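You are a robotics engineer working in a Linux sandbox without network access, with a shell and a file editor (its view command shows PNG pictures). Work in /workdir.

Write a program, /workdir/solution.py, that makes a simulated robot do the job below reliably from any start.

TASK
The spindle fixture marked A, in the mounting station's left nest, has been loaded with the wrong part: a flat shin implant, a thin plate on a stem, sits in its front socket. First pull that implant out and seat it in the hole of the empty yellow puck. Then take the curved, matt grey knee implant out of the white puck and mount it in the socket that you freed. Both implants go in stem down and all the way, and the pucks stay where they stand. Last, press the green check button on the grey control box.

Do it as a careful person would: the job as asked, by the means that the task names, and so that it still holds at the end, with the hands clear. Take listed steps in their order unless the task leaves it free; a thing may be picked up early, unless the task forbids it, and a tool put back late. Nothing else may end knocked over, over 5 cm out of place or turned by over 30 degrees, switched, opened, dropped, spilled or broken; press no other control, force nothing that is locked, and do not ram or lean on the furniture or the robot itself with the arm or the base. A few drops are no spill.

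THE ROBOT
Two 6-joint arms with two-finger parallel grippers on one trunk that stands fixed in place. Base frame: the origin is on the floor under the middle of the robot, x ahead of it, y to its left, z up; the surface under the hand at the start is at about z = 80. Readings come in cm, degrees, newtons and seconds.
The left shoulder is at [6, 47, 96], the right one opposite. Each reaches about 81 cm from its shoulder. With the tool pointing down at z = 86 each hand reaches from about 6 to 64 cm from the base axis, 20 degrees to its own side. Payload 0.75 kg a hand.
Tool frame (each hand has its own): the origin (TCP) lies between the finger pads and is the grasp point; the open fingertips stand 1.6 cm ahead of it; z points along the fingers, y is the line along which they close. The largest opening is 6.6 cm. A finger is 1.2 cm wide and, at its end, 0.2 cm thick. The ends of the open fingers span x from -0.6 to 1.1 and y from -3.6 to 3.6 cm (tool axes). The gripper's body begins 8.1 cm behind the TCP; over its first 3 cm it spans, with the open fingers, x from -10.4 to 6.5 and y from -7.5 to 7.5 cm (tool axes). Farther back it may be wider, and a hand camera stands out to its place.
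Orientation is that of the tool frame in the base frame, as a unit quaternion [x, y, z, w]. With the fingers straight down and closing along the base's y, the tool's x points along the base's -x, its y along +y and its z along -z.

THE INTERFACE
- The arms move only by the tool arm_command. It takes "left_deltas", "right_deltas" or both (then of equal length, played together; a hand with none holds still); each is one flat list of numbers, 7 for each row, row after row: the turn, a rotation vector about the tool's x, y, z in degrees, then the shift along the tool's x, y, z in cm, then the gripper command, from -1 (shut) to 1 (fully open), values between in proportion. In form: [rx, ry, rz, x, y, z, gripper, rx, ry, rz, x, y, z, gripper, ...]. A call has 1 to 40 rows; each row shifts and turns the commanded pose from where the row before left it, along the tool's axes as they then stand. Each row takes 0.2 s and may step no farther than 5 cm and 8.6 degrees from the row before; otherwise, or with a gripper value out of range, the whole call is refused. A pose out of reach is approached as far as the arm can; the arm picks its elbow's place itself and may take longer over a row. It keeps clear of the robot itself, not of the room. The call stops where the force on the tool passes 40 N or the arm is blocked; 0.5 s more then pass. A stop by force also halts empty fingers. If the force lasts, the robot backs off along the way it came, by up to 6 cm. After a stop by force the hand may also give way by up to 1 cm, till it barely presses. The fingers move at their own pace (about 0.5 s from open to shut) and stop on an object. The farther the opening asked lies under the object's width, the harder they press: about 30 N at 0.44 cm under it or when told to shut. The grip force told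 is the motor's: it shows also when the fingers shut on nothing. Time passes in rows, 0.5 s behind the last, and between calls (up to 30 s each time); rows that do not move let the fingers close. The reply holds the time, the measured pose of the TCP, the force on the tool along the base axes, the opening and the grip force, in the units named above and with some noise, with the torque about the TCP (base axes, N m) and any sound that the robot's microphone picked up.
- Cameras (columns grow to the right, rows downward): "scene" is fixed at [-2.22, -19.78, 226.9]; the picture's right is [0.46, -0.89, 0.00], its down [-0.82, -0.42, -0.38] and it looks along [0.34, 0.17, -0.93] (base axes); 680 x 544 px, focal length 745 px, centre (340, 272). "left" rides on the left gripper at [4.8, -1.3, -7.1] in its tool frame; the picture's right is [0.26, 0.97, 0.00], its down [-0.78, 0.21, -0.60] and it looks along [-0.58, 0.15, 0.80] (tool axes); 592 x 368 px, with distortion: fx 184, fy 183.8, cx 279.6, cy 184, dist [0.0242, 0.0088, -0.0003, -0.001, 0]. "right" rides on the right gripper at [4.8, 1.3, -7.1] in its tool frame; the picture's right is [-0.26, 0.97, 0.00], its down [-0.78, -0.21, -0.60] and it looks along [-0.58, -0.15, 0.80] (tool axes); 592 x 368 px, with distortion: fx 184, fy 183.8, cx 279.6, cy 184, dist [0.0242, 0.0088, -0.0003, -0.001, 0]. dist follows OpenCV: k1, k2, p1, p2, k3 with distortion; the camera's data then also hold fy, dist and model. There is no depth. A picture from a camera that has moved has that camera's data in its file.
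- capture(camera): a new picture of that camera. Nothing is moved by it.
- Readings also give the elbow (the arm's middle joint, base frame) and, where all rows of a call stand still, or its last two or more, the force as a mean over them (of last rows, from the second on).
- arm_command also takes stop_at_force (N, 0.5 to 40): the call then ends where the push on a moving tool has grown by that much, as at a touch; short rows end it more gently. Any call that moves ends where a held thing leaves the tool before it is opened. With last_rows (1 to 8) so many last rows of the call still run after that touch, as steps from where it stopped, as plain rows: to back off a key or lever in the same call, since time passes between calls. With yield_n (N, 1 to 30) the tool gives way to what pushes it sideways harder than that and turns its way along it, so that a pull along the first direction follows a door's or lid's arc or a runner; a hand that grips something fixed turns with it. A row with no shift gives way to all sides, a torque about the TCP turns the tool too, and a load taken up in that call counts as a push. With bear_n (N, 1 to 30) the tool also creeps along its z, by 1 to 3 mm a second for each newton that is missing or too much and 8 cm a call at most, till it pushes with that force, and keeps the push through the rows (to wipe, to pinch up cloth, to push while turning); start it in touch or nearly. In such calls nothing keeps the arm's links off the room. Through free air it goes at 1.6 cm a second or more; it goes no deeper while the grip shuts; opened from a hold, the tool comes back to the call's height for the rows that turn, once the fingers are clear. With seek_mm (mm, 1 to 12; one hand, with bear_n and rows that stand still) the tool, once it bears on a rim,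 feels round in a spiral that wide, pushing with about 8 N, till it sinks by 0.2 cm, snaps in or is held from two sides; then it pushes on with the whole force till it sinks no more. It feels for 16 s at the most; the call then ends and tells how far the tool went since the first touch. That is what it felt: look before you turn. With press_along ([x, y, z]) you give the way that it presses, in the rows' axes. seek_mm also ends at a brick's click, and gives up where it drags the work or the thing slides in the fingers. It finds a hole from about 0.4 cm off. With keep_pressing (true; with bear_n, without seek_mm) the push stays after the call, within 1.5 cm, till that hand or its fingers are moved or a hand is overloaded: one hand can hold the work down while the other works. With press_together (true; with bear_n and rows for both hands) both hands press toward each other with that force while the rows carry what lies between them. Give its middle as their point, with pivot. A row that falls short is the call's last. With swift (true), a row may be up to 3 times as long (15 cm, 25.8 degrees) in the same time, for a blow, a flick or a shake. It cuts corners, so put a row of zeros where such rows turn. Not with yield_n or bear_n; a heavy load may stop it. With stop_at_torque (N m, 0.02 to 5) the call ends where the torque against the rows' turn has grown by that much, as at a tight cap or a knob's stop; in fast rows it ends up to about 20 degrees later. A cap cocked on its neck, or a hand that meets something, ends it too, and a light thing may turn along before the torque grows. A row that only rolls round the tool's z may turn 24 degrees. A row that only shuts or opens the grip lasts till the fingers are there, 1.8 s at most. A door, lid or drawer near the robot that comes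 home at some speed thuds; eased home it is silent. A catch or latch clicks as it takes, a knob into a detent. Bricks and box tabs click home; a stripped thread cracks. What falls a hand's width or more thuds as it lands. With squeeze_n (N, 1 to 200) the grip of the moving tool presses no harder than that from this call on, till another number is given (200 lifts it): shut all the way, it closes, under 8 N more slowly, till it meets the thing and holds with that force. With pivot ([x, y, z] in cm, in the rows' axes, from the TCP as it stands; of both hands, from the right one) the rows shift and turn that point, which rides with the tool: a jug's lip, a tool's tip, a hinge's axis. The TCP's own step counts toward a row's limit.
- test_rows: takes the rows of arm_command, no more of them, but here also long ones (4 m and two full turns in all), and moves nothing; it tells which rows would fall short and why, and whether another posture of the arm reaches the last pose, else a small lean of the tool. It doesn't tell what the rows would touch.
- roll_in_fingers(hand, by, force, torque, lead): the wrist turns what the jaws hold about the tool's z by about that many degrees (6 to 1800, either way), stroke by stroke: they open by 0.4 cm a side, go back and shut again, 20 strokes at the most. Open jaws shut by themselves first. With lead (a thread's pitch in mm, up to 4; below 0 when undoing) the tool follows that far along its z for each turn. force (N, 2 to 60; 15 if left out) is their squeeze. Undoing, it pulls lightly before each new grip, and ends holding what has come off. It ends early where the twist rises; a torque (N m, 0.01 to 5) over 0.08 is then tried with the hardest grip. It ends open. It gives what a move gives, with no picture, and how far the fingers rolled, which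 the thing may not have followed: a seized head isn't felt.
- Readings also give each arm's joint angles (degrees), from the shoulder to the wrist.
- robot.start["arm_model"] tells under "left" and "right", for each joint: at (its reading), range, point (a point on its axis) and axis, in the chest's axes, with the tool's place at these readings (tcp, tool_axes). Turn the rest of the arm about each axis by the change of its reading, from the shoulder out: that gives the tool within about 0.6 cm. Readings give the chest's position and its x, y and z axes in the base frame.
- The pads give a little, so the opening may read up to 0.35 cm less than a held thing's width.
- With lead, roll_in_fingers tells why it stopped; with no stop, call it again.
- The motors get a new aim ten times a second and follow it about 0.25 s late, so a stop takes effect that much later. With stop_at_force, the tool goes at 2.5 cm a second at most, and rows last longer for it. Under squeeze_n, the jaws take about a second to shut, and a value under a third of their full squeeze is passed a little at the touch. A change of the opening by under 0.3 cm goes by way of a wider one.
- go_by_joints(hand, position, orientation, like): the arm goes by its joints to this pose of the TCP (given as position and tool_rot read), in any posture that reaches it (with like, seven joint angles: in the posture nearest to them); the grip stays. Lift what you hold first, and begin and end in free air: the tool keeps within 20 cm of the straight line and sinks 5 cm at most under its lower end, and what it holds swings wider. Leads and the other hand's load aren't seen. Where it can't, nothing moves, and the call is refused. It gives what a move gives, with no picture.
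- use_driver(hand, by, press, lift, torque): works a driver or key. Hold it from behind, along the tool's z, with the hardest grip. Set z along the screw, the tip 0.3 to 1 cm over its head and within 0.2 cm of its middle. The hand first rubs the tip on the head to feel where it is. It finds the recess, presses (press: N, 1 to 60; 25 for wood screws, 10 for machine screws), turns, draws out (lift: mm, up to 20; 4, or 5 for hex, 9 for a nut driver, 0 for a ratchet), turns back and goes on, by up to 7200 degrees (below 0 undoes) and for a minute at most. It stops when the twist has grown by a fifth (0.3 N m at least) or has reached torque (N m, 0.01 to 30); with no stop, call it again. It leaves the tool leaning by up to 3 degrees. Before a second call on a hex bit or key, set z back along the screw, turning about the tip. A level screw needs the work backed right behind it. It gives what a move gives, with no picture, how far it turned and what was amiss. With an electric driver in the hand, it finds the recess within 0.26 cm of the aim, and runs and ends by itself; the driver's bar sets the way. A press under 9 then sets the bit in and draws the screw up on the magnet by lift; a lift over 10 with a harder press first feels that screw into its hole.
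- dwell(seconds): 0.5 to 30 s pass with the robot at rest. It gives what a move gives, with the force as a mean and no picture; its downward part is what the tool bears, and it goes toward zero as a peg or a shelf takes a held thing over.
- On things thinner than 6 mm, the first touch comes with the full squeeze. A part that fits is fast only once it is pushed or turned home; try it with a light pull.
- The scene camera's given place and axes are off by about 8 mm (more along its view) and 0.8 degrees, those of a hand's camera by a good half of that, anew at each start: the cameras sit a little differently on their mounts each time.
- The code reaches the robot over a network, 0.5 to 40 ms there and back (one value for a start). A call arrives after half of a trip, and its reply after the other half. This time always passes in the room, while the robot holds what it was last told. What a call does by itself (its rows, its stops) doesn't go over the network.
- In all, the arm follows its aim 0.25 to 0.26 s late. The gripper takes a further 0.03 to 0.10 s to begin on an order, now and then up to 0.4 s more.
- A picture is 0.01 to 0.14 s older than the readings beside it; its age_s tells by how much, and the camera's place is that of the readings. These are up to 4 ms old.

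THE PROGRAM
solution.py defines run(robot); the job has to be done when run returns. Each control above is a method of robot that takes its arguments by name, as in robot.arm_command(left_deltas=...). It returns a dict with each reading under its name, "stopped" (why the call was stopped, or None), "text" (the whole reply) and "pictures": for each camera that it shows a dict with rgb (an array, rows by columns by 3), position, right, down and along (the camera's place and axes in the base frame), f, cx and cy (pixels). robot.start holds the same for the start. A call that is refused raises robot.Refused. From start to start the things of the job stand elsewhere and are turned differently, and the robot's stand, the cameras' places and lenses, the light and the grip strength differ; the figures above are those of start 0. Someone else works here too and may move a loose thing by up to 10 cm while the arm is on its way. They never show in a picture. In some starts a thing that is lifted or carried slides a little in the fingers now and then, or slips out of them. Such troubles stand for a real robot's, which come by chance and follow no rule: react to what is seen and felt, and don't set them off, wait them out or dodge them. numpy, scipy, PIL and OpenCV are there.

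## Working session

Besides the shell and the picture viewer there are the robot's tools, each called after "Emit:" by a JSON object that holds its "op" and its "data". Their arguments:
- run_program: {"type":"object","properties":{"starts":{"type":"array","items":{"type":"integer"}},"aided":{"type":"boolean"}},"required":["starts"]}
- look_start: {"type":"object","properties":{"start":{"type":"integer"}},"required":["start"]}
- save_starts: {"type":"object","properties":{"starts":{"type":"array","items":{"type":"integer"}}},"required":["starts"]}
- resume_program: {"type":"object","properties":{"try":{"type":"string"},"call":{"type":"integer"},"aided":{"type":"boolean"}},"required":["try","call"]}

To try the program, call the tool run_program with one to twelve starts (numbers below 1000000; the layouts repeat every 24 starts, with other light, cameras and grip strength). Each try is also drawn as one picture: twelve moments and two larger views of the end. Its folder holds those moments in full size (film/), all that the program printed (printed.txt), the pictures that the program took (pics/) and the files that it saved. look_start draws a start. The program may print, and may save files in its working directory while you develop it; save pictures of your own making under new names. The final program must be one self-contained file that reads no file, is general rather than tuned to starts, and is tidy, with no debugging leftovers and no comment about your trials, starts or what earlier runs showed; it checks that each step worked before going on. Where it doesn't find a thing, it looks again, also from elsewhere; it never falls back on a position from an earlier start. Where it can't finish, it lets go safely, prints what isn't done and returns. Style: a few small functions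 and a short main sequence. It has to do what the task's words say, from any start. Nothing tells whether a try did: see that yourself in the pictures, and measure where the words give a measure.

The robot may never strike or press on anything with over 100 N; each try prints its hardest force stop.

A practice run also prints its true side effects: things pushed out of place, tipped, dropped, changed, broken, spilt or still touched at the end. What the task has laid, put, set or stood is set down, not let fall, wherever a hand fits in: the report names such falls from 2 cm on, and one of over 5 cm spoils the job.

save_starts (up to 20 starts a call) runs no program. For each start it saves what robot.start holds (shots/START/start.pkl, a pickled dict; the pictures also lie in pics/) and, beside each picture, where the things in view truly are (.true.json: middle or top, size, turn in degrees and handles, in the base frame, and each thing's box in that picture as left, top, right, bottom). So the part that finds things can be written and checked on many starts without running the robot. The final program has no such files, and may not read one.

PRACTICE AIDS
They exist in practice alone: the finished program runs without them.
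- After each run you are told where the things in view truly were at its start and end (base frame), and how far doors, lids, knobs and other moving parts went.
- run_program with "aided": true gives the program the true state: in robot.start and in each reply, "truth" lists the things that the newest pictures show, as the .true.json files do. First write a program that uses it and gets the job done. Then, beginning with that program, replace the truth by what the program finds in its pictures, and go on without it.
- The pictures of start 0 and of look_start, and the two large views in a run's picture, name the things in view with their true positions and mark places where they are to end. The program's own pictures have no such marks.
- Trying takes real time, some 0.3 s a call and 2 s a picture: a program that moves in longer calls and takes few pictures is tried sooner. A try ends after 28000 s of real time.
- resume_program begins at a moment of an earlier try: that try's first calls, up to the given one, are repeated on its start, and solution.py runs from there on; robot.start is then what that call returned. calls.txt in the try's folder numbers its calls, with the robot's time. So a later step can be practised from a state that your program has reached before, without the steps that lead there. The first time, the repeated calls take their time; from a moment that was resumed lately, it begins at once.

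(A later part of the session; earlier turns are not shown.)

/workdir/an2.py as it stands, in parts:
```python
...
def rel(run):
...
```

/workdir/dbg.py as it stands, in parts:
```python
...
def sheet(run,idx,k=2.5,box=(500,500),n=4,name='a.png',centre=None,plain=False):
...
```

```bash
cd /workdir && cat dev.py task.py; cat dbg.py; cat rep.py; ls runs runs/017 runs/017/* | head -60
```

```text
import pickle, sys
np.set_printoptions(suppress=True, linewidth=220, precision=2)
LOG=[]; CTRL=[]; OUT=open('dev.txt','w')
def say(*a): print(*a,file=OUT,flush=True)
class Spy:
    def __init__(s,robot): s.r=robot; s.start=robot.start; s.Refused=robot.Refused; s.n=0; s.last=robot.start
    def __getattr__(s,name):
        f=getattr(s.r,name)
        def g(**kw):
            r=f(**kw); s.n+=1
            if name=='capture': LOG.append(dict(n=s.n,cam=kw['camera'],pic=r['pictures'][kw['camera']],last={k:v for k,v in s.last.items() if k not in('pictures','text','truth')},truth=r.get('truth')))
            elif name!='test_rows':
                s.last=r
                extra=[l for l in r['text'].split('\n') if not l.startswith(('t:','left_','right_','chest','right joints','left joints','truth','stops so far'))]
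                if extra or r['stopped']: say('   !!',s.n,name,extra)
            return r
        return g
def dump(): pickle.dump(LOG,open('log.pkl','wb')); pickle.dump(CTRL,open('ctrl.pkl','wb'))
def state(h,tag='',goal=None):
    r=h.reply
    say(tag,'#',h.robot.n,'t',r['t'],h.pose[:3,3].round(1),'' if goal is None else difference(goal,h.pose),'F',np.round(r[h.side+'_force']).astype(int),'gap',h.gap,'q',h.q.round().astype(int))

_look=Hand.look
def _spylook(self):
    v=_look(self); LOG[-1].update(camera=v.camera.copy(),hand=self.pose.copy(),gap=self.gap,fits=[]); return v
Hand.look=_spylook
def note(view,parts,T,share,name=''):
    say('  fit',len(LOG)-1,name,T[:3,3],turn_of(T).round(1),round(share,2))
    LOG[-1].setdefault('fits',[]).append(([(p.points,p.tone,p.weight) for p in parts],T.copy(),share,np.packbits(view.free)))
def redo(view,hand,change):
    l=LOG[-1]; l.update(camera=view.camera.copy(),hand=hand.pose.copy()); l['fits']=[(f[0],change@f[1],f[2],f[3]) for f in l['fits']]


YELLOW, GREEN = [[1, 0, -1], [0, 1, -1]], [[-1, 1, 0], [0, 1, -1]]
NEAR, FAR = [0.35, 0.35, 0.35, 0.6, 0.6, 0.6], [1.3, 1.3, 1.3, 1.2, 1.2, 1.2]
PARK = heading(10, 45, 0, [28, -58, 112])


class Lost(Unfinished):
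    """A thing is not where it was last seen."""


def grid(x0, x1, y0, y1, z, step):
    x, y = np.meshgrid(np.arange(x0, x1, step), np.arange(y0, y1, step))
    return np.dstack([x, y, np.full(x.shape, z)])


def scene_view(robot):
    view = View(robot.capture(camera='scene')['pictures']['scene'])
    eye = view.camera[:3, 3]
    view.camera = pose(eye, view.levelling_turn(1.0)) @ pose(-eye) @ view.camera
    return view


class Implant:
    def __init__(self, name, parts, grasp, width, gap):
        self.name, self.parts, self.grasp, self.width, self.gap = name, parts, grasp, width, gap
        self.pinch = grasp @ pose([0.4, 0, 1.2])
        self.pinched_parts = moved(parts, inv(self.pinch))
        self.held = None

    def sight(self, hand, view):
        """Its pose in this picture; it may have slid between the fingers."""
        if hand.gap < self.width - 0.3:
            raise Unfinished(f'the {self.name} slipped out of the fingers')
        T, share = refine(view, self.pinched_parts, hand.pose @ self.held @ self.pinch, [0.1, 0.1, 0.1, 1.5, 1.5, 1.5])
        T = T @ inv(self.pinch)
        say('    slip',difference(hand.pose @ self.held,T),round(share,2))
        note(view,self.parts,T,share,self.name)
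        return T


class Holder:
    def __init__(self, name, parts, area, tint=None, load=None):
        self.name, self.shape, self.area, self.tint, self.load = name, parts, area, tint, load
        self.pose = None

    @property
    def parts(self):
        return self.shape + (moved(self.load.parts, SEATED) if self.load else [])

    def spot(self, view):
        if self.tint:
            drop, radius = (2.1, 4.6) if self.shape is PUCK else (0, 1.3)
            self.pose = pose([0, 0, drop]) @ coloured_spot(view, self.tint, grid(*self.area, 0.25) - [0, 0, drop], radius)[0]
        else:
            self.pose, share = search(view, self.parts, [pose(p) for p in grid(*self.area, 12).reshape(-1, 3)], [3, 3, 0.3, 0.1, 0.1, 0.3], 3000)
        say('spot',self.name,self.pose[:3,3])

    def track(self, hand, spreads=(NEAR, FAR), hidden=None):
        """Look from the hand, and place it by that picture."""
        view = hand.look()
        clear = view.copy().cover(hidden.parts, hand.pose @ hidden.held) if hidden else view
        for spread in spreads:
            T, share = search(clear, self.parts, [self.pose], spread, 3000 if spread is NEAR else 12000)
            note(clear,self.parts,T,share,self.name)
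            if share > 0.6:
                break
        if share < 0.55:
            raise Lost(f'the {self.name} is not to be seen')
        turn = np.degrees(np.cross(T[:3, 2], UP)) if self.shape is PUCK else -turn_of(T)
        self.pose = hand.straighten(view, turn) @ T
        redo(view, hand, self.pose @ inv(T))
        return view


def take(hand, implant, holder, vantage):
    hand.move(holder.pose @ vantage, 3)
    holder.track(hand, [FAR[:5] + [3 if holder.shape is PUCK else 1.2]])
    hand.grip(implant.gap)
    for back, within in ((6, 1.0), (4, 1.0), (2, 0.25), (0, 0.25)):
        for _ in range(4):
            hand.move(holder.pose @ SEATED @ implant.grasp @ pose([0, 0, -back]), 1.5)
            holder.track(hand)
            goal = holder.pose @ SEATED @ implant.grasp @ pose([0, 0, -back])
            state(hand,f'approach {back}',goal)
            if np.linalg.norm(difference(hand.pose, goal)[:3]) < within:
                break
    hand.grip(0)
    view = holder.track(hand)
    state(hand,'gripped',holder.pose @ SEATED @ implant.grasp)
    implant.held = inv(hand.pose) @ holder.pose @ SEATED
    implant.held = inv(hand.pose) @ implant.sight(hand, view.copy().cover(MOUTH, holder.pose))
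    holder.load = None
    start = hand.pose
    for up in (1.5, 3.5, 5):
        hand.move(pose([0, 0, up]) @ start, 0.6, touching=up > 4)
        tip = implant.sight(hand, hand.look().cover(MOUTH, holder.pose))
        state(hand,'lift',pose([0, 0, up]) @ start)


def observe(hand, implant, holder, spread=NEAR):
    view = holder.track(hand, (NEAR, FAR) if spread is NEAR else (FAR,), implant)
    return implant.sight(hand, view.cover(MOUTH, holder.pose))


def put(hand, implant, holder, yaw, lead_in, depth):
    def go(place, spread=NEAR):
        nonlocal tip
        hand.move(holder.pose @ pose(turn=[0, 0, yaw]) @ pose(place) @ inv(tip) @ hand.pose, 1 if place[2] > 1 else 0.5, touching=place[2] < 0)
        tip = observe(hand, implant, holder, spread)
        off = inv(holder.pose @ pose(turn=[0, 0, yaw]) @ pose(place)) @ tip
        state(hand,f'put {np.round(place,2)} off {off[:3,3]} {turn_of(off).round(1)}')
        return off[:3, 3]
    tip = hand.pose @ implant.held
    go(lead_in[0], FAR)
    for place in lead_in[1:]:
        go(place)
    for x, y in ((0, 0), (0, 0), (0.15, 0), (-0.15, 0), (0.3, 0), (-0.3, 0), (0, 0.15), (0, -0.15)):
        go([x, y, 1.4])
        for _ in range(2):
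            if np.linalg.norm(go([x, y, 0.5])[:2]) < 0.15:
                break
        if go([x, y, -0.7])[2] < 0.4:
            break
    else:
        raise Unfinished(f'the {implant.name} does not go into the {holder.name}')
    go([x, y, -depth])
    hand.grip(min(implant.gap + 1.4, 6.6))
    hand.move(pose(-6 * unit(hand.pose[:3, 2] * [1, 1, 0])) @ hand.pose, 1)
    for k in range(1,2):
        if k: hand.move(holder.pose @ heading(yaw, 35, -60 * (implant.gap < 5)) @ pose([0, 0, -12]), 2)
        implant.held = inv(hand.pose) @ holder.pose @ pose([0, 0, -DEPTH], [0, 0, yaw])
        view = holder.track(hand, (FAR,), implant)
        T, share = search(view.cover(MOUTH, holder.pose), implant.parts, [holder.pose @ pose([0, 0, 0.6-DEPTH], [0, 0, yaw])], [0.04, 0.04, 0.6, 0.5, 0.5, 6])
        note(view,implant.parts,T,share,implant.name); say('SEATED?',difference(holder.pose,T))
    holder.load = implant


def press(hand, panel):
    hand.grip(0)
    def over(height):
        return panel.pose @ pose([0, 0, height]) @ heading(0, 60) @ pose([-0.4, 0, -1.6])
    hand.move(over(8) @ pose([0, 0, -3]), 3)
    panel.track(hand, (FAR,))
    for height in (4, 2, 0.8, -1.5, 3, 8):
        hand.move(over(height), 0.5 if height < 2 else 1.5, touching=height < 0)
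        if height > 0: panel.track(hand)
        state(hand,f'press {height}',over(height))


def run(robot):
    robot = Spy(robot)
    try:
        right, left = Hand(robot, 'right'), Hand(robot, 'left')
        shin = Implant('shin', SHIN, pose([-1.1, 0, 4.95]) @ heading(0, 4, -90) @ pose([0, 0, -1.6]), 0.5, 2.6)
        knee = Implant('knee', KNEE, pose([0, 0, 4.97]) @ heading(0, 20) @ pose([-1.4, 0, -3.0]), 6.0, 6.6)
        fixture = Holder('fixture', FIXTURE, (60, 80, -40, 5, 105.6), load=shin)
        yellow = Holder('yellow', PUCK, (24, 70, -65, 10, 84.6), YELLOW)
        white = Holder('white', PUCK, (36, 62, -40, 15, 84.6), load=knee)
        panel = Holder('panel', PANEL, (40, 80, 0, 70, 87.4), GREEN)
        view = scene_view(robot)
        for holder in (fixture, yellow, white, panel):
            holder.spot(view)
        say('fingers',right.find_fingers(),right.mount[:3,3]); right.look()
        right.move(fixture.pose @ heading(0, 30, 0, [-18, -3, 8]), 3)
        take(right, shin, fixture, heading(0, 0, -90, [-10, 0, 4]))
        right.move(pose([-10, 0, 1]) @ right.pose)
        for attempt in range(3):
          try:
            for yaw in sorted(range(-70, 20, 10), key=lambda yaw: abs(yaw + 32)):
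                goal = yellow.pose @ pose([0, 0, -DEPTH], [0, 0, yaw]) @ inv(shin.held)
                body = apply(goal, [[x, 0, z] for x in (-10.4, -5, 0, 6.5) for z in (-8, -13, -19)])
                clear = np.linalg.norm(body - white.pose[:3, 3], axis=1).min()
                ok = clear > 7.5 and right.can_reach(pose([0, 0, 13]) @ goal, goal, goal @ pose([0, 0, -6]))
                say('yaw',yaw,clear,ok)
                if ok:
                    break
            right.move(pose([0, 0, 13]) @ goal)
            put(right, shin, yellow, yaw, [[0, 0, 5], [0, 0, 2.5]], 1.8)
            break
          except Lost as e:
            say('LOST',e); right.move(pose([0,0,12])@right.pose); right.move(heading(0,10,-90,[35,-60,110])); view=scene_view(robot); yellow.spot(view); white.spot(view)
        right.move(pose([0, 0, 10]) @ right.pose)
        right.grip(6.6)
        for attempt in range(3):
          try:
            take(right, knee, white, heading(0, 45, 0, [-6, 0, 13]))
            break
          except Lost as e:
            say('LOST',e); right.move(pose([0,0,8])@right.pose); right.move(PARK); white.spot(scene_view(robot))
        right.move(pose([0, 0, 12]) @ right.pose)
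        right.move(fixture.pose @ pose([-12, 0, 2.5]) @ inv(knee.held))
        put(right, knee, fixture, 0, [[-8, 0, 2.5], [-3, 0, 2.2], [-0.5, 0, 2]], 2.8)
        right.move(PARK, 3)
        say('left fingers',left.find_fingers(),left.mount[:3,3]); left.look()
        press(left, panel)
    except Unfinished as e:
        print('UNFINISHED',e); say('UNFINISHED',e)
    finally:
        dump()
from util import *
from vis import *
np.set_printoptions(suppress=True, linewidth=220, precision=2)
def tool_of(l,side='right'):
    T=np.eye(4); T[:3,:3]=Rotation.from_quat(l[side+'_tool_rot']).as_matrix(); T[:3,3]=l[side+'_position']; return T
def overlay(view,items,k=3,box=None,flip=True,gamma=0.8):
    im=cv2.resize((255*(view.rgb/255)**gamma).astype(np.uint8),None,fx=k,fy=k,interpolation=cv2.INTER_CUBIC)
    allp=[]
    for parts,T in items:
        edge,uv,normal,off,tr=matches(view,parts,T,2)
        for p,o,t in zip(uv,off,tr):
            q=((p+0.5)*k-0.5); allp.append(q)
            cv2.circle(im,(int(round(q[0])),int(round(q[1]))),1,(0,255,0) if t*np.exp(-.5*(o/.7)**2)>.5 else (255,0,0),-1)
    if box is not None:
        allp=np.array(allp); c=(allp.min(0)+allp.max(0))/2 if len(allp) else np.array(im.shape[1::-1])/2
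        im=cv2.getRectSubPix(im,box,(float(round(c[0])),float(round(c[1]))))
    return im[::-1,::-1] if flip else im
exec(open('/workdir/models.py').read())
def levelled(l,side='right',pivot=0.0,off=(0,0,0)):
    v=View(l['pic']); tool=tool_of(l['last'],side); v.cover(whole_fingers(l['last'][side+'_finger_gap']),tool@pose(off),6)
    turn=v.levelling_turn(5); c=apply(tool,[0,0,-pivot])
    B=pose(c,turn)@pose(-c); v.camera=B@v.camera; v.tool=B@tool; v.turn=turn
    return v
def relog(l):
    v=View(l['pic']); v.camera=l['camera']; v.cover(whole_fingers(l['gap']),l['hand']); return v
def upright_im(l,im):
    d=l['camera'][:3,:3].T@[0,0,-1.]; k=int(round(np.degrees(np.arctan2(d[0],d[1]))/90))
    return np.ascontiguousarray(np.rot90(im,-k))
def sheet(run,idx,k=2.5,box=(500,500),n=4,name='a.png',centre=None,plain=False):
    L=pickle.load(open(f'/workdir/runs/{run}/log.pkl','rb')); ims=[]
    for i in idx:
        l=L[i]; v=View(l['pic']); v.camera=l.get('camera',v.camera); fits=[] if plain else l.get('fits',[])
        im=overlay(v,[],k,None,flip=False)
        for parts,T,sh,free in fits:
            v.free=np.unpackbits(free).reshape(v.free.shape)
            edge,uv,normal,off,tr=matches(v,[Part(*p) for p in parts],T,2)
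            for p,o,t in zip(uv,off,tr):
                q=((p+0.5)*k-0.5); cv2.circle(im,(int(round(q[0])),int(round(q[1]))),1,(0,255,0) if t*np.exp(-.5*(o/.7)**2)>.5 else (255,0,0),-1)
        if box:
            c=v.project(apply(l['hand'],centre or [0,0,3]))*k
            im=cv2.getRectSubPix(im,box,(float(round(c[0])),float(round(c[1]))))
        if 'camera' in l: im=upright_im(l,im)
        cv2.putText(im,f'{i} '+' '.join(f'{f[2]:.2f}' for f in fits),(5,20),0,0.6,(255,255,0),2); ims.append(im)
    H,W=(max(i.shape[k] for i in ims) for k in (0,1))
    save(grid([np.pad(i,((0,H-i.shape[0]),(0,W-i.shape[1]),(0,0))) for i in ims],n),name)
import sys,pickle,re,glob,numpy as np
from an2 import *
for d in sorted(glob.glob(f'runs/{sys.argv[1]}_start*'),key=lambda p:int(p.split('start')[1])):
    try: txt=open(d+'/dev.txt').read(); L=pickle.load(open(d+'/log.pkl','rb'))
    except Exception as e: print(d,e); continue
    pecks=[len(re.findall(r'^put \[[^\]]*-0\.7 *\].*gap '+g,txt,re.M)) for g in ('0','[56]')]
    print(d[5:],'pecks',pecks,[l[:110] for l in txt.split('\n') if re.search('!!|UNF|LOST|ADOPT',l) and 'click' not in l],[re.sub(' +',' ',l[8:]) for l in txt.split('\n') if 'SEATED' in l])
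    for k,v in rel(d[5:]).items():
        v=np.array(v)
        if len(v)>2: print('     ',k,'bias',v[:,2:6].mean(0),'sd',v[:,2:6].std(0),'max tilt',v[:,7].max(),'shares',v[:,8:].min(0))
runs:
002_start1
004_start0
005_start0
006_start0
006_start1
007_start0
008_start1
009_start1
010_start0
011_start0
012_start1
013_start1
014_start1
014_start2
014_start3
014_start4
015_start5
016_start5
017_start10
017_start11
017_start3
017_start5
017_start6
017_start7
017_start8
017_start9ls: cannot access 'runs/017': No such file or directory
ls: cannot access 'runs/017/*': No such file or directory
```

```bash
cd /workdir && cat util.py an2.py an6.py; ls runs/017_start7 runs/017_start7/pics | head -80; cat runs/017_start7/dev.txt | cut -c1-200
```

```text
import pickle, json, numpy as np, cv2
from PIL import Image
def load(s): return pickle.load(open(f'/workdir/shots/{s}/start.pkl','rb'))
def truth(s):
    th={}
    for c in ['scene','right','left']:
        for t in json.load(open(f'/workdir/shots/{s}/pics/000_{c}.true.json'))['things']:
            th[t['name']]=t
    return th
def proj(p,P):
    d=np.asarray(P,float)-p['position']
    x,y,z=d@p['right'],d@p['down'],d@p['along']
    return np.stack([p['cx']+p['f']*x/z,p['cy']+p['f']*y/z],-1)
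def crop(img,c,r,k):
    M=np.array([[k,0,k*(r-c[0])],[0,k,k*(r-c[1])]],float)
    return cv2.warpAffine(img,M,(int(2*r*k),int(2*r*k)),flags=cv2.INTER_CUBIC)
def grid(ims,n):
    while len(ims)%n: ims=ims+[np.zeros_like(ims[0])]
    return np.vstack([np.hstack(ims[i:i+n]) for i in range(0,len(ims),n)])
def save(im,name): Image.fromarray(np.ascontiguousarray(im).astype(np.uint8)).save('/workdir/mine/'+name)
def projd(p,P):
    d=np.asarray(P,float)-p['position']
    x,y,z=d@p['right'],d@p['down'],d@p['along']
    x=x/z;y=y/z
    if 'dist' in p:
        k1,k2,p1,p2,k3=p['dist']; r2=x*x+y*y; g=1+k1*r2+k2*r2*r2+k3*r2**3
        x,y=x*g+2*p1*x*y+p2*(r2+2*x*x), y*g+p1*(r2+2*y*y)+2*p2*x*y
    return np.stack([p['cx']+p['f']*x,p['cy']+p.get('fy',p['f'])*y],-1)
def upright(p,C,w=6,h=6,k=50,ticks=True):
    """vertical plane through C facing the camera"""
    C=np.array(C,float); d=C-p['position']; d[2]=0; d/=np.linalg.norm(d)
    r=np.cross(d,[0,0,1])
    u,v=np.meshgrid(np.arange(-w*k,w*k)/k,-np.arange(-h*k,h*k)/k)
    P=C+u[...,None]*r+v[...,None]*np.array([0,0,1.])
    m=projd(p,P).astype(np.float32)
    im=cv2.remap(p['rgb'],m[...,0],m[...,1],cv2.INTER_CUBIC)
    if ticks:
        for i in range(-int(w),int(w)+1):
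            for j in range(-int(h),int(h)+1):
                cv2.circle(im,(int((w+i)*k),int((h+j)*k)),2 if (i or j) else 4,(255,0,0),-1)
    return im
from dbg import *
import sys
def rel(run):
    L=pickle.load(open(f'runs/{run}/log.pkl','rb')); out={}
    for i,l in enumerate(L):
        f=l.get('fits',[])
        if len(f)<2 or not l['truth']: continue
        H,I=f[-2],f[-1]
        if len(I[0])!=3 or l['gap']>6.3 or 1<l['gap']<5.5: continue
        name='flat shin implant' if l['gap']<1 else 'matt knee implant'
        th={t['name']:t for t in l['truth']}
        hn='fixture A socket 1' if H[1][2,3]>95 else 'yellow puck socket' if l['gap']<1 else None
        if hn=='fixture A socket 1' and hn not in th: continue
        if name not in th or (hn and hn not in th): continue
        hp=np.array(th[hn]['top'])+[0,0,2.6] if hn else None
        if hp is None: continue
        mid=apply(I[1],[-0.15,0,2.6] if l['gap']<1 else [0,0,3.9])
        est=mid-H[1][:3,3]; tr=np.array(th[name]['centre'])-hp
        yaw=turn_of(I[1])[2]; R=pose(turn=[0,0,yaw])[:3,:3]
        out.setdefault((name[5:9],hn[:7]),[]).append(np.r_[i,tr[2]-(2.6 if l['gap']<1 else 3.9),(est-tr)@R,yaw-th[name]['yaw']-90,np.degrees(np.arccos(I[1][2,2])),th[name]['tilt'],H[2],I[2]])
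    return out
if __name__=='__main__':
  for run in sys.argv[1:]:
    for k,v in rel(run).items():
        v=np.array(v); print(run,k,len(v),'mean',v[:,2:].mean(0),'sd',v[:,2:6].std(0))
from dbg import *
import sys
def held_truth(run,show=True):
    L=pickle.load(open(f'runs/{run}/log.pkl','rb')); out={}
    for i,l in enumerate(L):
        if 'hand' not in l or not l['truth'] or not l['fits'] or l['cam']!='right': continue
        if not(0.3<l['gap']<0.8 or 5.5<l['gap']<6.3): continue
        shin=l['gap']<1; th={t['name']:t for t in l['truth']}; t=th.get('flat shin implant' if shin else 'matt knee implant')
        I=l['fits'][-1]
        if t is None: continue
        mid=apply(I[1],[-0.15,0,2.6] if shin else [0,0,3.9])
        out[i]=np.r_[i,l['last']['t'],l['gap'],t['centre'],t['yaw'],t['tilt'],(np.array(t['centre'])-mid)@l['hand'][:3,:3],(t['yaw']+90-turn_of(I[1])[2]),I[2]]
    return out
if __name__=='__main__':
    o=held_truth(sys.argv[1]); print(np.array([v for k,v in o.items() if int(sys.argv[2])<=k<=int(sys.argv[3])]))
runs/017_start7:
calls.txt
ctrl.pkl
dev.txt
film
film.png
log.pkl
pics
printed.txt
solution.py

runs/017_start7/pics:
000_left.json
000_left.png
000_right.json
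000_right.png
000_scene.json
000_scene.png
001_scene.json
001_scene.png
002_right.json
002_right.png
003_right.json
003_right.png
007_right.json
007_right.png
011_right.json
011_right.png
013_right.json
013_right.png
015_right.json
015_right.png
018_right.json
018_right.png
020_right.json
020_right.png
022_right.json
022_right.png
025_right.json
025_right.png
027_right.json
027_right.png
033_right.json
033_right.png
035_right.json
035_right.png
038_right.json
038_right.png
040_right.json
040_right.png
042_right.json
042_right.png
045_right.json
045_right.png
047_right.json
047_right.png
049_right.json
049_right.png
052_right.json
052_right.png
054_right.json
054_right.png
056_right.json
056_right.png
059_right.json
059_right.png
061_right.json
061_right.png
063_right.json
063_right.png
066_right.json
066_right.png
068_right.json
068_right.png
070_right.json
070_right.png
073_right.json
073_right.png
075_right.json
075_right.png
spot fixture [ 69.76 -18.75 105.31]
spot yellow [ 35.   -28.25  84.6 ]
spot white [ 44.21 -10.74  84.67]
spot panel [61.75 35.25 87.4 ]
fingers 0.8511323550537698 [ 0.34 -0.13 -0.09]
  fit 3 fixture [ 69.91 -18.45 105.57] [-0.   0.2  0.1] 0.77
  fit 4 fixture [ 70.   -18.42 105.76] [ 0.1 -0.3  0.1] 0.77
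approach 6 # 9 t 15.7 [ 61.2 -18.3 108.7] [-0.1   0.13  0.18  0.29 -0.22  0.38] F [-14  -8   0] gap 2.62 q [  39   24   88 -112   43   24]
  fit 5 fixture [ 69.96 -18.34 105.55] [-0.   0.1  0.3] 0.76
approach 4 # 11 t 17.3 [ 63.3 -18.5 108.2] [ 0.    0.01 -0.16 -0.01  0.26 -0.01] F [-14  -9   0] gap 2.62 q [  37   27   83 -110   41   22]
  fit 6 fixture [ 70.01 -18.36 105.57] [-0.1 -0.2  0.2] 0.74
approach 2 # 13 t 19.0 [ 65.4 -18.4 108.2] [ 0.05 -0.03  0.06  0.02  0.2   0.12] F [-15 -10  -1] gap 2.62 q [  36   30   78 -109   39   20]
  fit 7 fixture [ 69.94 -18.27 105.56] [-0.3  0.2  0.6] 0.76
approach 0 # 15 t 20.8 [ 67.4 -18.4 107.9] [ 0.11  0.05 -0.16 -0.   -0.26  0.31] F [-15 -10   2] gap 2.62 q [  34   33   73 -109   37   18]
  fit 8 fixture [ 70.02 -18.36 105.66] [-0.1 -0.3  0.2] 0.75
gripped # 17 t 23.1 [ 67.5 -18.5 108.1] [ 0.15 -0.02  0.09  0.17 -0.26  0.18] F [-8 -7  0] gap 0.55 q [  34   34   73 -108   37   18]
    slip [-0.09 -0.02  0.08  0.19  1.03 -0.18] 0.68
  fit 8 shin [ 69.91 -18.46 103.02] [ 0.2  1.  -0.2] 0.68
    slip [-0.03 -0.03 -0.05 -0.12  0.66 -0.18] 0.72
  fit 9 shin [ 70.04 -18.26 103.95] [-0.5  1.7 -0. ] 0.72
lift # 19 t 25.4 [ 67.6 -18.2 109.1] [ 0.17  0.27 -0.52 -0.59  0.06  0.34] F [ 2  2 -9] gap 0.52 q [  34   33   71 -105   37   13]
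    slip [-0.03 -0.02 -0.05  0.08  0.67 -0.18] 0.83
  fit 10 shin [ 69.89 -18.25 105.32] [0.  2.7 0.2] 0.83
lift # 21 t 27.3 [ 67.6 -18.2 110.5] [ 0.1   0.22 -1.11 -0.25  0.96  0.52] F [  7   5 -11] gap 0.54 q [  34   32   69 -100   36    8]
    slip [-0.01  0.05  0.01  0.66  0.26 -0.02] 0.75
  fit 11 shin [ 69.87 -18.49 108.53] [ 1.3  0.6 -0.4] 0.75
lift # 23 t 29.2 [ 67.4 -18.6 113.6] [-0.08 -0.11  0.48  0.42 -0.66 -0.19] F [ 6  4 -6] gap 0.5 q [ 34  31  67 -96  36   3]
yaw -30 13.880240573217506 True
  fit 12 yellow [ 35.39 -28.71  84.66] [-0.3 -0.2 -1.8] 0.82
    slip [ 0.12  0.06  0.01  0.22 -0.87  0.29] 0.5
  fit 12 shin [ 34.32 -29.16  88.93] [ -0.6   1.9 -32.4] 0.5
put [0 0 5] off [-0.6  -0.97 -0.59] [-1.1  1.6 -0.6] # 28 t 37.7 [ 32.3 -27.8  94. ]  F [1 0 6] gap 0.5 q [ 72  21 129 -77  95  55]
  fit 13 yellow [ 35.46 -28.65  84.82] [-0.4 -0.4 -3. ] 0.83
    slip [ 0.1  -0.26 -0.04 -1.32 -0.89 -0.72] 0.61
  fit 13 shin [ 35.34 -28.97  87.18] [ -1.4  -0.9 -33. ] 0.61
put [0.  0.  2.5] off [ 0.16 -0.36  0.09] [-1.1 -1.2  0. ] # 30 t 40.2 [ 33.1 -27.3  92.3]  F [-3 -8  5] gap 0.5 q [ 71  26 127 -79  95  59]
  fit 14 yellow [ 35.33 -28.68  84.62] [-0.2 -0.1 -3.3] 0.83
    slip [-0.02  0.17  0.01  0.67  0.36  0.55] 0.46
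  fit 14 shin [ 35.23 -28.2   86.08] [  1.8   1.6 -31.9] 0.46
put [0.  0.  1.4] off [-0.32  0.33  0.14] [1.2 2.  1.5] # 32 t 41.9 [ 33.2 -27.1  91.1]  F [-3 -8  6] gap 0.5 q [ 71  28 127 -79  94  62]
  fit 15 yellow [ 35.31 -28.71  84.55] [-0.1 -0.2 -3.8] 0.81
    slip [ 0.12  0.13  0.02  0.52 -0.88  0.52] 0.57
  fit 15 shin [ 35.42 -28.67  84.95] [  0.3  -1.  -33.7] 0.57
put [0.  0.  0.5] off [ 0.09  0.09 -0.03] [ 0.6 -0.8  0.2] # 34 t 43.8 [ 33.2 -27.3  89.9]  F [-3 -8  6] gap 0.5 q [ 71  32 125 -78  95  63]
  fit 16 yellow [ 35.37 -28.7   84.65] [-0.3 -0.1 -3.2] 0.8
    slip [0.01 0.07 0.02 0.28 0.05 0.24] 0.55
  fit 16 shin [ 35.39 -28.62  84.67] [  0.1  -0.5 -34.1] 0.55
put [ 0.   0.  -0.7] off [0.   0.05 0.81] [ 0.2 -0.5 -0.9] # 36 t 45.7 [ 33.2 -27.2  89.6]  F [-6 -6 17] gap 0.5 q [ 71  33 125 -78  96  63]
  fit 17 yellow [ 35.31 -28.72  84.58] [-0.  -0.2 -3.8] 0.85
    slip [ 0.04  0.08  0.05  0.35 -0.3   0.29] 0.48
  fit 17 shin [ 35.39 -28.78  85.97] [  0.4  -0.4 -33.5] 0.48
put [0.  0.  1.4] off [0.13 0.   0.07] [ 0.5 -0.3  0.3] # 38 t 47.7 [ 33.2 -27.4  90.9]  F [  3   9 -11] gap 0.5 q [ 71  30 126 -79  95  62]
  fit 18 yellow [ 35.27 -28.73  84.5 ] [ 0.2  0.1 -4.5] 0.82
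    slip [ 0.02  0.1   0.02  0.52 -0.11  0.3 ] 0.52
  fit 18 shin [ 35.29 -28.76  85.18] [  0.2   0.2 -33.9] 0.52
put [0.  0.  0.5] off [ 0.01 -0.    0.13] [0.1 0.3 0.7] # 40 t 49.8 [ 33.2 -27.4  90.2]  F [-1 -8  6] gap 0.5 q [ 71  31 126 -78  95  62]
  fit 19 yellow [ 35.3  -28.75  84.45] [-0.   0.2 -3.9] 0.8
    slip [ 0.11 -0.    0.08 -0.33 -0.94  0.17] 0.63
  fit 19 shin [ 35.4  -28.62  84.64] [ -0.6  -2.4 -34.7] 0.63
put [ 0.   0.  -0.7] off [-0.01  0.15  0.82] [ 0.1 -2.4 -0.9] # 42 t 51.6 [ 33.1 -27.1  89.5]  F [-6 -9 16] gap 0.54 q [ 71  34 124 -78  96  63]
  fit 20 yellow [ 35.3  -28.73  84.57] [ 0.1  0.2 -4.5] 0.85
    slip [ 0.05  0.1   0.03  0.33 -0.29  0.4 ] 0.42
  fit 20 shin [ 35.39 -28.51  86.08] [  0.2   0.4 -33.4] 0.42
put [0.15 0.   1.4 ] off [-0.23  0.23  0.02] [0.  0.4 1.1] # 44 t 53.7 [ 33.3 -27.2  91.1]  F [  2  10 -11] gap 0.5 q [ 71  29 126 -78  95  60]
  fit 21 yellow [ 35.29 -28.73  84.55] [-0.1  0.1 -4.5] 0.82
    slip [ 0.01  0.07  0.02  0.68 -0.05  0.09] 0.58
  fit 21 shin [ 35.35 -28.75  84.98] [  0.3   0.5 -34.6] 0.58
put [0.15 0.   0.5 ] off [-0.1   0.01 -0.08] [ 0.1  0.6 -0.1] # 46 t 55.8 [ 33.3 -27.3  90. ]  F [-3 -9  6] gap 0.5 q [ 71  31 125 -78  95  62]
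  fit 22 yellow [ 35.38 -28.71  84.65] [-0.3 -0.2 -3.9] 0.81
    slip [0.01 0.06 0.01 0.1  0.03 0.27] 0.64
  fit 22 shin [ 35.57 -28.79  84.61] [ -0.5  -1.2 -34.4] 0.64
put [ 0.15  0.   -0.7 ] off [0.08 0.02 0.79] [-0.2 -1.3 -0.5] # 48 t 57.7 [ 33.4 -27.3  89.6]  F [-6 -7 18] gap 0.5 q [ 71  33 124 -78  96  63]
  fit 23 yellow [ 35.34 -28.7   84.64] [-0.2 -0.2 -4.2] 0.82
    slip [ 0.05  0.09  0.04  0.33 -0.27  0.32] 0.53
  fit 23 shin [ 35.3  -28.74  85.89] [  0.1  -0.2 -34.2] 0.53
put [-0.15  0.    1.4 ] off [ 0.17 -0.06 -0.05] [ 0.1 -0.2  0. ] # 50 t 59.7 [ 33.2 -27.4  90.9]  F [  4   9 -12] gap 0.5 q [ 71  30 125 -78  96  61]
  fit 24 yellow [ 35.3  -28.72  84.49] [ 0.1  0.2 -4.6] 0.81
    slip [ 0.06  0.1   0.    0.38 -0.41  0.35] 0.6
  fit 24 shin [ 35.18 -28.63  85.06] [ -0.1  -0.4 -34.4] 0.6
put [-0.15  0.    0.5 ] off [-0.02  0.01 -0.01] [-0.  -0.4  0.2] # 52 t 61.7 [ 33.  -27.2  90.1]  F [-2 -8  6] gap 0.5 q [ 71  32 125 -77  96  62]
  fit 25 yellow [ 35.32 -28.77  84.49] [ 0.2  0.  -3.6] 0.78
    slip [ 0.03 -0.02  0.04 -0.22 -0.21  0.04] 0.57
  fit 25 shin [ 35.25 -28.68  84.62] [ -0.8  -0.9 -34.7] 0.57
put [-0.15  0.   -0.7 ] off [0.03 0.05 0.79] [-0.5 -1.1 -1. ] # 54 t 63.6 [ 33.1 -27.1  89.6]  F [-6 -5 17] gap 0.52 q [ 71  33 124 -78  96  63]
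  fit 26 yellow [ 35.33 -28.72  84.52] [ 0.2  0.2 -4.2] 0.86
    slip [ 0.04  0.06  0.04 -0.1  -0.13  0.36] 0.44
  fit 26 shin [ 35.57 -28.81  86.02] [  0.3   0.2 -33.1] 0.44
put [0.3 0.  1.4] off [-0.09  0.07 -0.01] [0.2 0.3 1.1] # 56 t 65.8 [ 33.4 -27.5  91. ]  F [  2  11 -11] gap 0.53 q [ 71  29 126 -79  94  62]
  fit 27 yellow [ 35.34 -28.73  84.61] [ 0.1 -0.1 -4.9] 0.81
    slip [ 0.04  0.07  0.01  0.42 -0.29  0.22] 0.59
  fit 27 shin [ 35.63 -28.81  84.99] [  0.6   0.2 -34.2] 0.59
put [0.3 0.  0.5] off [-0.02  0.11 -0.12] [0.5 0.4 0.8] # 58 t 67.9 [ 33.5 -27.5  90. ]  F [-4 -8  5] gap 0.53 q [ 70  31 125 -78  94  62]
  fit 28 yellow [ 35.39 -28.72  84.6 ] [-0.1 -0.2 -4.8] 0.83
    slip [-0.04  0.09 -0.    0.41  0.44  0.24] 0.63
  fit 28 shin [ 35.64 -28.81  84.6 ] [  0.1  -0.2 -34.7] 0.63
put [ 0.3  0.  -0.7] off [-0.02  0.06  0.77] [ 0.2 -0.2  0.1] # 60 t 69.6 [ 33.5 -27.4  89.6]  F [-6 -8 17] gap 0.53 q [ 70  33 124 -78  96  63]
  fit 29 yellow [ 35.32 -28.73  84.58] [ 0.1  0.2 -5.4] 0.83
    slip [ 0.09  0.02  0.05 -0.13 -0.71  0.2 ] 0.61
  fit 29 shin [ 35.38 -28.74  86.16] [ -0.   -1.6 -34.8] 0.61
put [-0.3  0.   1.4] off [0.33 0.03 0.1 ] [ 0.5 -1.5  0.6] # 62 t 71.5 [ 33.1 -27.3  91.1]  F [  4   8 -11] gap 0.53 q [ 71  30 125 -77  96  61]
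  fit 30 yellow [ 35.4  -28.7   84.66] [-0.2 -0.3 -5.3] 0.81
    slip [-0.02  0.12 -0.01  0.53  0.33  0.33] 0.66
  fit 30 shin [ 34.93 -28.52  84.85] [  0.    1.5 -35.1] 0.66
put [-0.3  0.   0.5] off [-0.14 -0.13 -0.16] [-0.4  1.4  0.2] # 64 t 73.5 [ 33.  -27.2  89.9]  F [-2 -9  6] gap 0.53 q [ 71  31 124 -76  95  61]
  fit 31 yellow [ 35.31 -28.72  84.46] [ 0.1  0.2 -4.9] 0.81
    slip [ 0.07  0.08  0.01 -0.09 -0.58  0.47] 0.62
  fit 31 shin [ 35.21 -28.53  85.15] [ -0.1  -1.2 -35.2] 0.62
put [-0.3  0.   0.5] off [0.08 0.1  0.1 ] [ 0.2 -1.2 -0.3] # 66 t 75.0 [ 33.  -27.1  90.1]  F [-4 -9  6] gap 0.53 q [ 71  32 124 -77  96  62]
  fit 32 yellow [ 35.34 -28.76  84.46] [ 0.1  0.  -3.7] 0.82
    slip [-0.02  0.03  0.03 -0.26  0.23  0.28] 0.65
  fit 32 shin [ 35.08 -28.54  84.55] [ -0.3   0.  -35.4] 0.65
put [-0.3  0.  -0.7] off [-0.04  0.04  0.77] [-0.3 -0.1 -1.7] # 68 t 76.8 [ 33.  -27.1  89.5]  F [-5 -6 18] gap 0.53 q [ 71  33 124 -77  96  63]
  fit 33 yellow [ 35.3  -28.7   84.51] [ 0.2  0.3 -4.4] 0.82
    slip [ 0.12  0.07  0.04  0.18 -0.94  0.34] 0.53
  fit 33 shin [ 35.42 -28.77  85.99] [  0.9  -1.5 -33.9] 0.53
put [0.   0.15 1.4 ] off [ 0.09 -0.14 -0.04] [ 1.3 -1.2  0.5] # 70 t 78.8 [ 33.1 -27.4  90.9]  F [  1  10 -11] gap 0.5 q [ 71  30 126 -78  96  62]
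  fit 34 yellow [ 35.36 -28.71  84.59] [-0.1 -0.2 -4. ] 0.81
    slip [ 0.03  0.11  0.02  0.49 -0.09  0.35] 0.56
  fit 34 shin [ 35.41 -28.5   84.89] [  0.3   1.2 -34.2] 0.56
put [0.   0.15 0.5 ] off [-0.05  0.05 -0.12] [-0.1  1.2 -0.2] # 72 t 80.8 [ 33.4 -27.2  89.9]  F [-4 -8  6] gap 0.5 q [ 71  31 125 -78  94  61]
  fit 35 yellow [ 35.28 -28.8   84.41] [ 0.2  0.3 -4.1] 0.82
    slip [ 0.05  0.01  0.04 -0.32 -0.37  0.22] 0.51
  fit 35 shin [ 35.44 -28.63  84.67] [ -1.2  -1.6 -34.4] 0.51
put [ 0.    0.15 -0.7 ] off [-0.    0.07  0.79] [-0.6 -1.9 -0.3] # 74 t 82.6 [ 33.2 -27.1  89.6]  F [-6 -8 16] gap 0.5 q [ 71  33 124 -78  96  63]
  fit 36 yellow [ 35.34 -28.75  84.57] [ 0.1  0.2 -4.8] 0.83
    slip [ 0.03  0.04  0.02  0.1  -0.21  0.19] 0.52
  fit 36 shin [ 35.27 -28.85  86.16] [  0.3   0.  -34. ] 0.52
put [ 0.   -0.15  1.4 ] off [-0.03  0.03  0.11] [0.2 0.1 0.9] # 76 t 84.6 [ 33.1 -27.5  91.2]  F [  3   9 -11] gap 0.5 q [ 71  29 126 -78  95  61]
  fit 37 yellow [ 35.39 -28.72  84.58] [ 0.1 -0.4 -4. ] 0.78
    slip [-0.02  0.03 -0.    0.19  0.3   0.08] 0.66
  fit 37 shin [ 35.23 -28.85  84.83] [ -0.3   1.2 -34.7] 0.66
put [ 0.   -0.15  0.5 ] off [-0.03 -0.02 -0.14] [-0.6  1.  -0.7] # 78 t 86.8 [ 33.2 -27.4  89.9]  F [-4 -8  6] gap 0.5 q [ 71  31 125 -77  95  62]
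  fit 38 yellow [ 35.4  -28.74  84.56] [-0.1 -0.1 -4. ] 0.8
    slip [ 0.05 -0.03  0.03 -0.28 -0.4   0.01] 0.63
  fit 38 shin [ 35.43 -28.84  84.58] [ -0.2  -1.9 -34.3] 0.63
put [ 0.   -0.15 -0.7 ] off [0.1  0.09 0.8 ] [ 0.4 -1.8 -0.4] # 80 t 88.7 [ 33.2 -27.3  89.5]  F [-6 -8 18] gap 0.55 q [ 71  33 125 -78  96  64]
UNFINISHED the shin does not go into the yellow
```

View /workdir/start0/pics/000_scene.png

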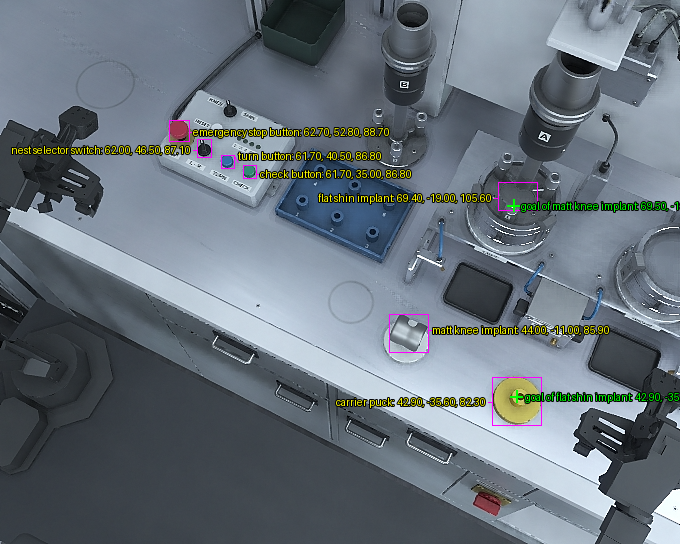

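```bash
cd /workdir && python -c "
from dbg import *
sheet('017_start7',[11,12,13,14],k=2,box=(560,640),n=4,plain=True)
"; python an6.py 017_start7 8 16
```

```text
[[   8.     23.1     0.55   69.3   -19.    105.6   -90.      2.      0.53    0.05   -0.5     0.18    0.68]
 [   9.     25.4     0.52   69.4   -19.    106.4   -90.      4.      0.76    0.19   -0.57    0.03    0.72]
 [  10.     27.3     0.54   69.4   -19.    107.9   -90.      4.      0.74    0.06   -0.47   -0.15    0.83]
 [  11.     29.2     0.5    69.2   -19.3   110.8   -91.      4.      0.76    0.36   -0.53   -0.61    0.75]
 [  12.     37.7     0.5    33.9   -29.7    91.5  -123.      5.      0.73    0.05    0.01   -0.63    0.5 ]
 [  13.     40.2     0.5    34.8   -29.2    89.7  -123.      3.      0.53    0.09   -0.12   -0.04    0.61]
 [  14.     41.9     0.5    34.9   -28.9    88.6  -123.      4.      0.71    0.06    0.15   -1.13    0.46]
 [  15.     43.8     0.5    34.9   -29.2    87.5  -125.      2.      0.7     0.05    0.05   -1.34    0.57]
 [  16.     45.7     0.5    35.    -29.1    87.2  -125.      2.      0.6     0.06    0.12   -0.85    0.55]]
```

View /workdir/mine/a.png

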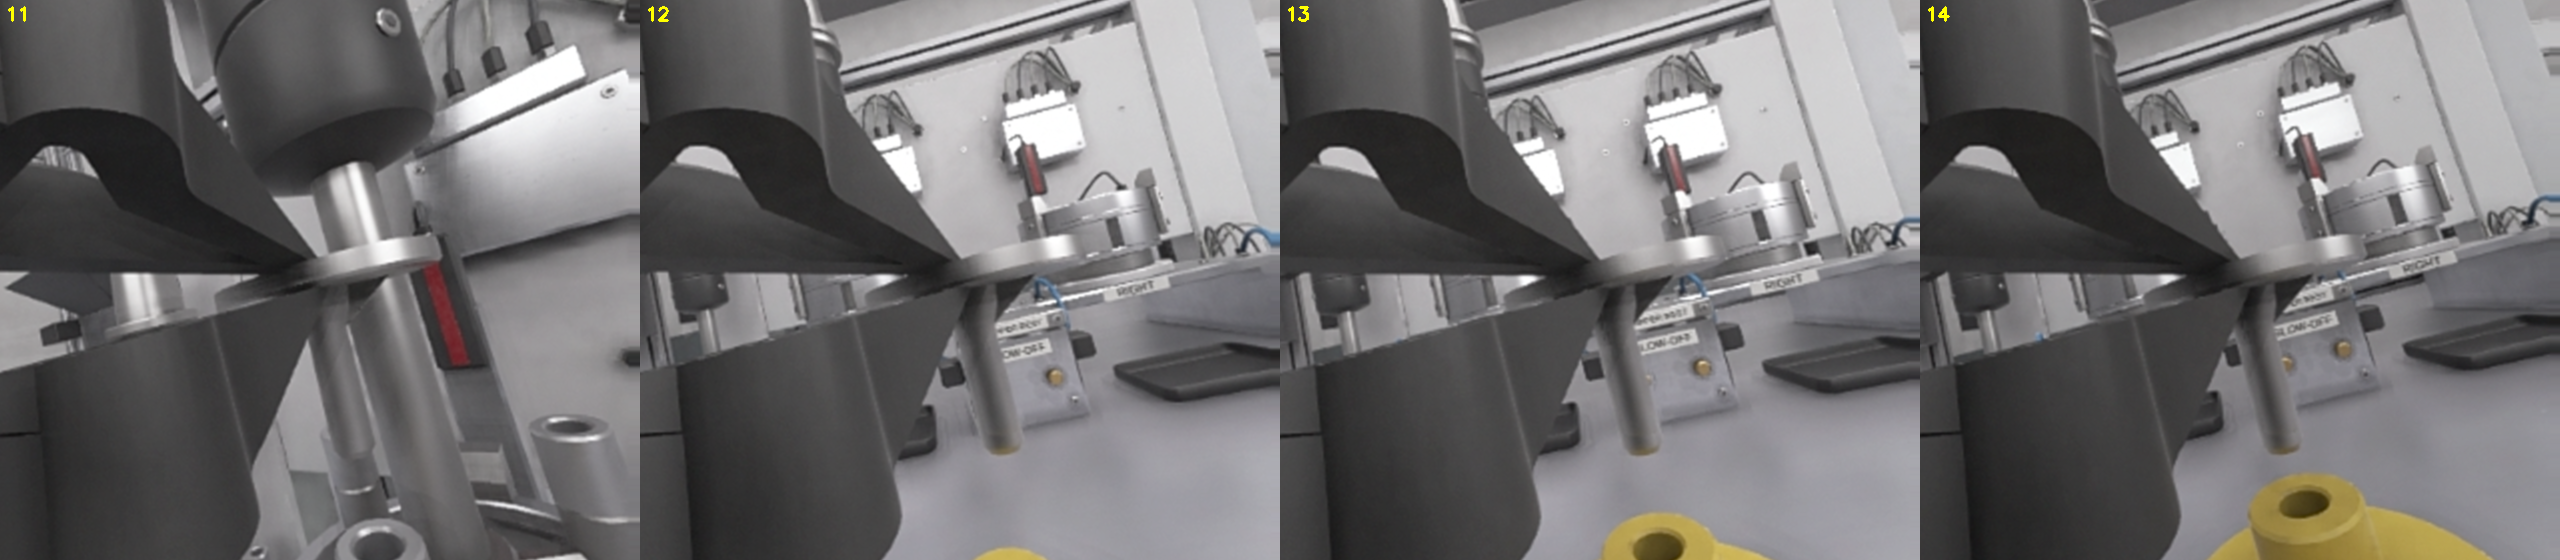

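```bash
cd /workdir && python - <<'E'
from an2 import *
for run in ['017_start8','017_start9','017_start3']:
    for k,v in rel(run).items():
        if k[0]=='knee': print(run,k); print(np.array(v))
E
python an6.py 017_start8 20 40
```

```text
017_start9 ('knee', 'fixture')
[[36.    1.7   0.19 -0.01  0.1  -1.82  1.87  1.    0.69  0.8 ]
 [37.    1.9   0.03  0.09  0.03 -1.73  0.93  0.    0.7   0.74]
 [38.    2.   -0.06 -0.04  0.   -2.    0.93  1.    0.69  0.7 ]
 [39.    1.5  -0.07  0.    0.02 -1.86  0.78  2.    0.69  0.7 ]
 [40.    0.2   0.02  0.03  0.05 -1.83  1.17  2.    0.7   0.74]
 [41.    0.6   0.06  0.    0.03 -1.76  0.21  1.    0.7   0.8 ]
 [42.    0.   -0.04 -0.01  0.07 -1.83  0.66  2.    0.71  0.82]
 [43.    1.   -0.   -0.06  0.1  -2.06  0.44  2.    0.7   0.71]
 [44.    0.3   0.06  0.03  0.1  -1.95  0.3   1.    0.7   0.74]
 [45.    0.3   0.05 -0.02  0.04 -1.51  0.14  1.    0.7   0.71]
 [46.   -1.1   0.03 -0.04  0.   -1.65  0.16  1.    0.7   0.61]
 [47.   -2.6   0.03  0.02  0.06 -2.    0.46  1.    0.7   0.75]]
017_start3 ('knee', 'fixture')
[[46.   -2.5  -0.   -0.    0.03 -0.28  0.58  2.    0.73  0.81]]
[[ 26.    78.9    6.    44.   -10.9   85.9  -90.     0.     0.51  -0.37  -0.66   1.22   0.81]
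 [ 27.    81.3    6.    43.9  -11.    86.7  -90.     1.     0.26  -0.37  -0.67   1.3    0.8 ]
 [ 28.    83.3    6.    44.1  -10.9   89.1  -90.     0.     0.29  -0.36  -0.6    0.95   0.83]
 [ 29.    85.     6.    44.1  -10.9   90.9  -90.     0.     0.39  -0.36  -0.6    0.99   0.83]
 [ 30.    92.4    6.    62.   -18.   113.   -87.     4.     0.43  -0.36  -0.76   1.36   0.79]
 [ 31.    95.3    6.    66.7  -19.2  112.   -89.     2.     0.33  -0.65  -0.75   0.17   0.8 ]
 [ 32.    97.3    6.    69.1  -19.   111.5  -89.     2.     0.29  -0.46  -0.8    1.98   0.77]
 [ 33.    99.     6.    69.6  -19.2  110.9  -89.     1.     0.23  -0.63  -0.73   0.44   0.8 ]
 [ 34.   101.2    6.    69.6  -19.1  110.2  -89.     2.     0.24  -0.52  -0.79   1.34   0.8 ]
 [ 35.   103.3    6.    69.6  -19.   109.5  -89.     3.     0.16  -0.52  -0.69   0.68   0.8 ]
 [ 36.   105.6    6.    69.5  -19.   111.1  -89.     3.     0.27  -0.58  -0.76   0.6    0.78]
 [ 37.   107.9    6.    69.6  -19.   110.   -90.     2.     0.2   -0.58  -0.67   0.04   0.81]
 [ 38.   110.3    6.    69.6  -19.   109.5  -89.     3.     0.19  -0.52  -0.73   1.03   0.78]
 [ 39.   112.6    6.    69.7  -19.   110.9  -89.     3.     0.24  -0.58  -0.7    1.     0.76]
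 [ 40.   114.8    6.    69.7  -19.   110.1  -89.     3.     0.27  -0.78  -0.75   0.06   0.79]]
```

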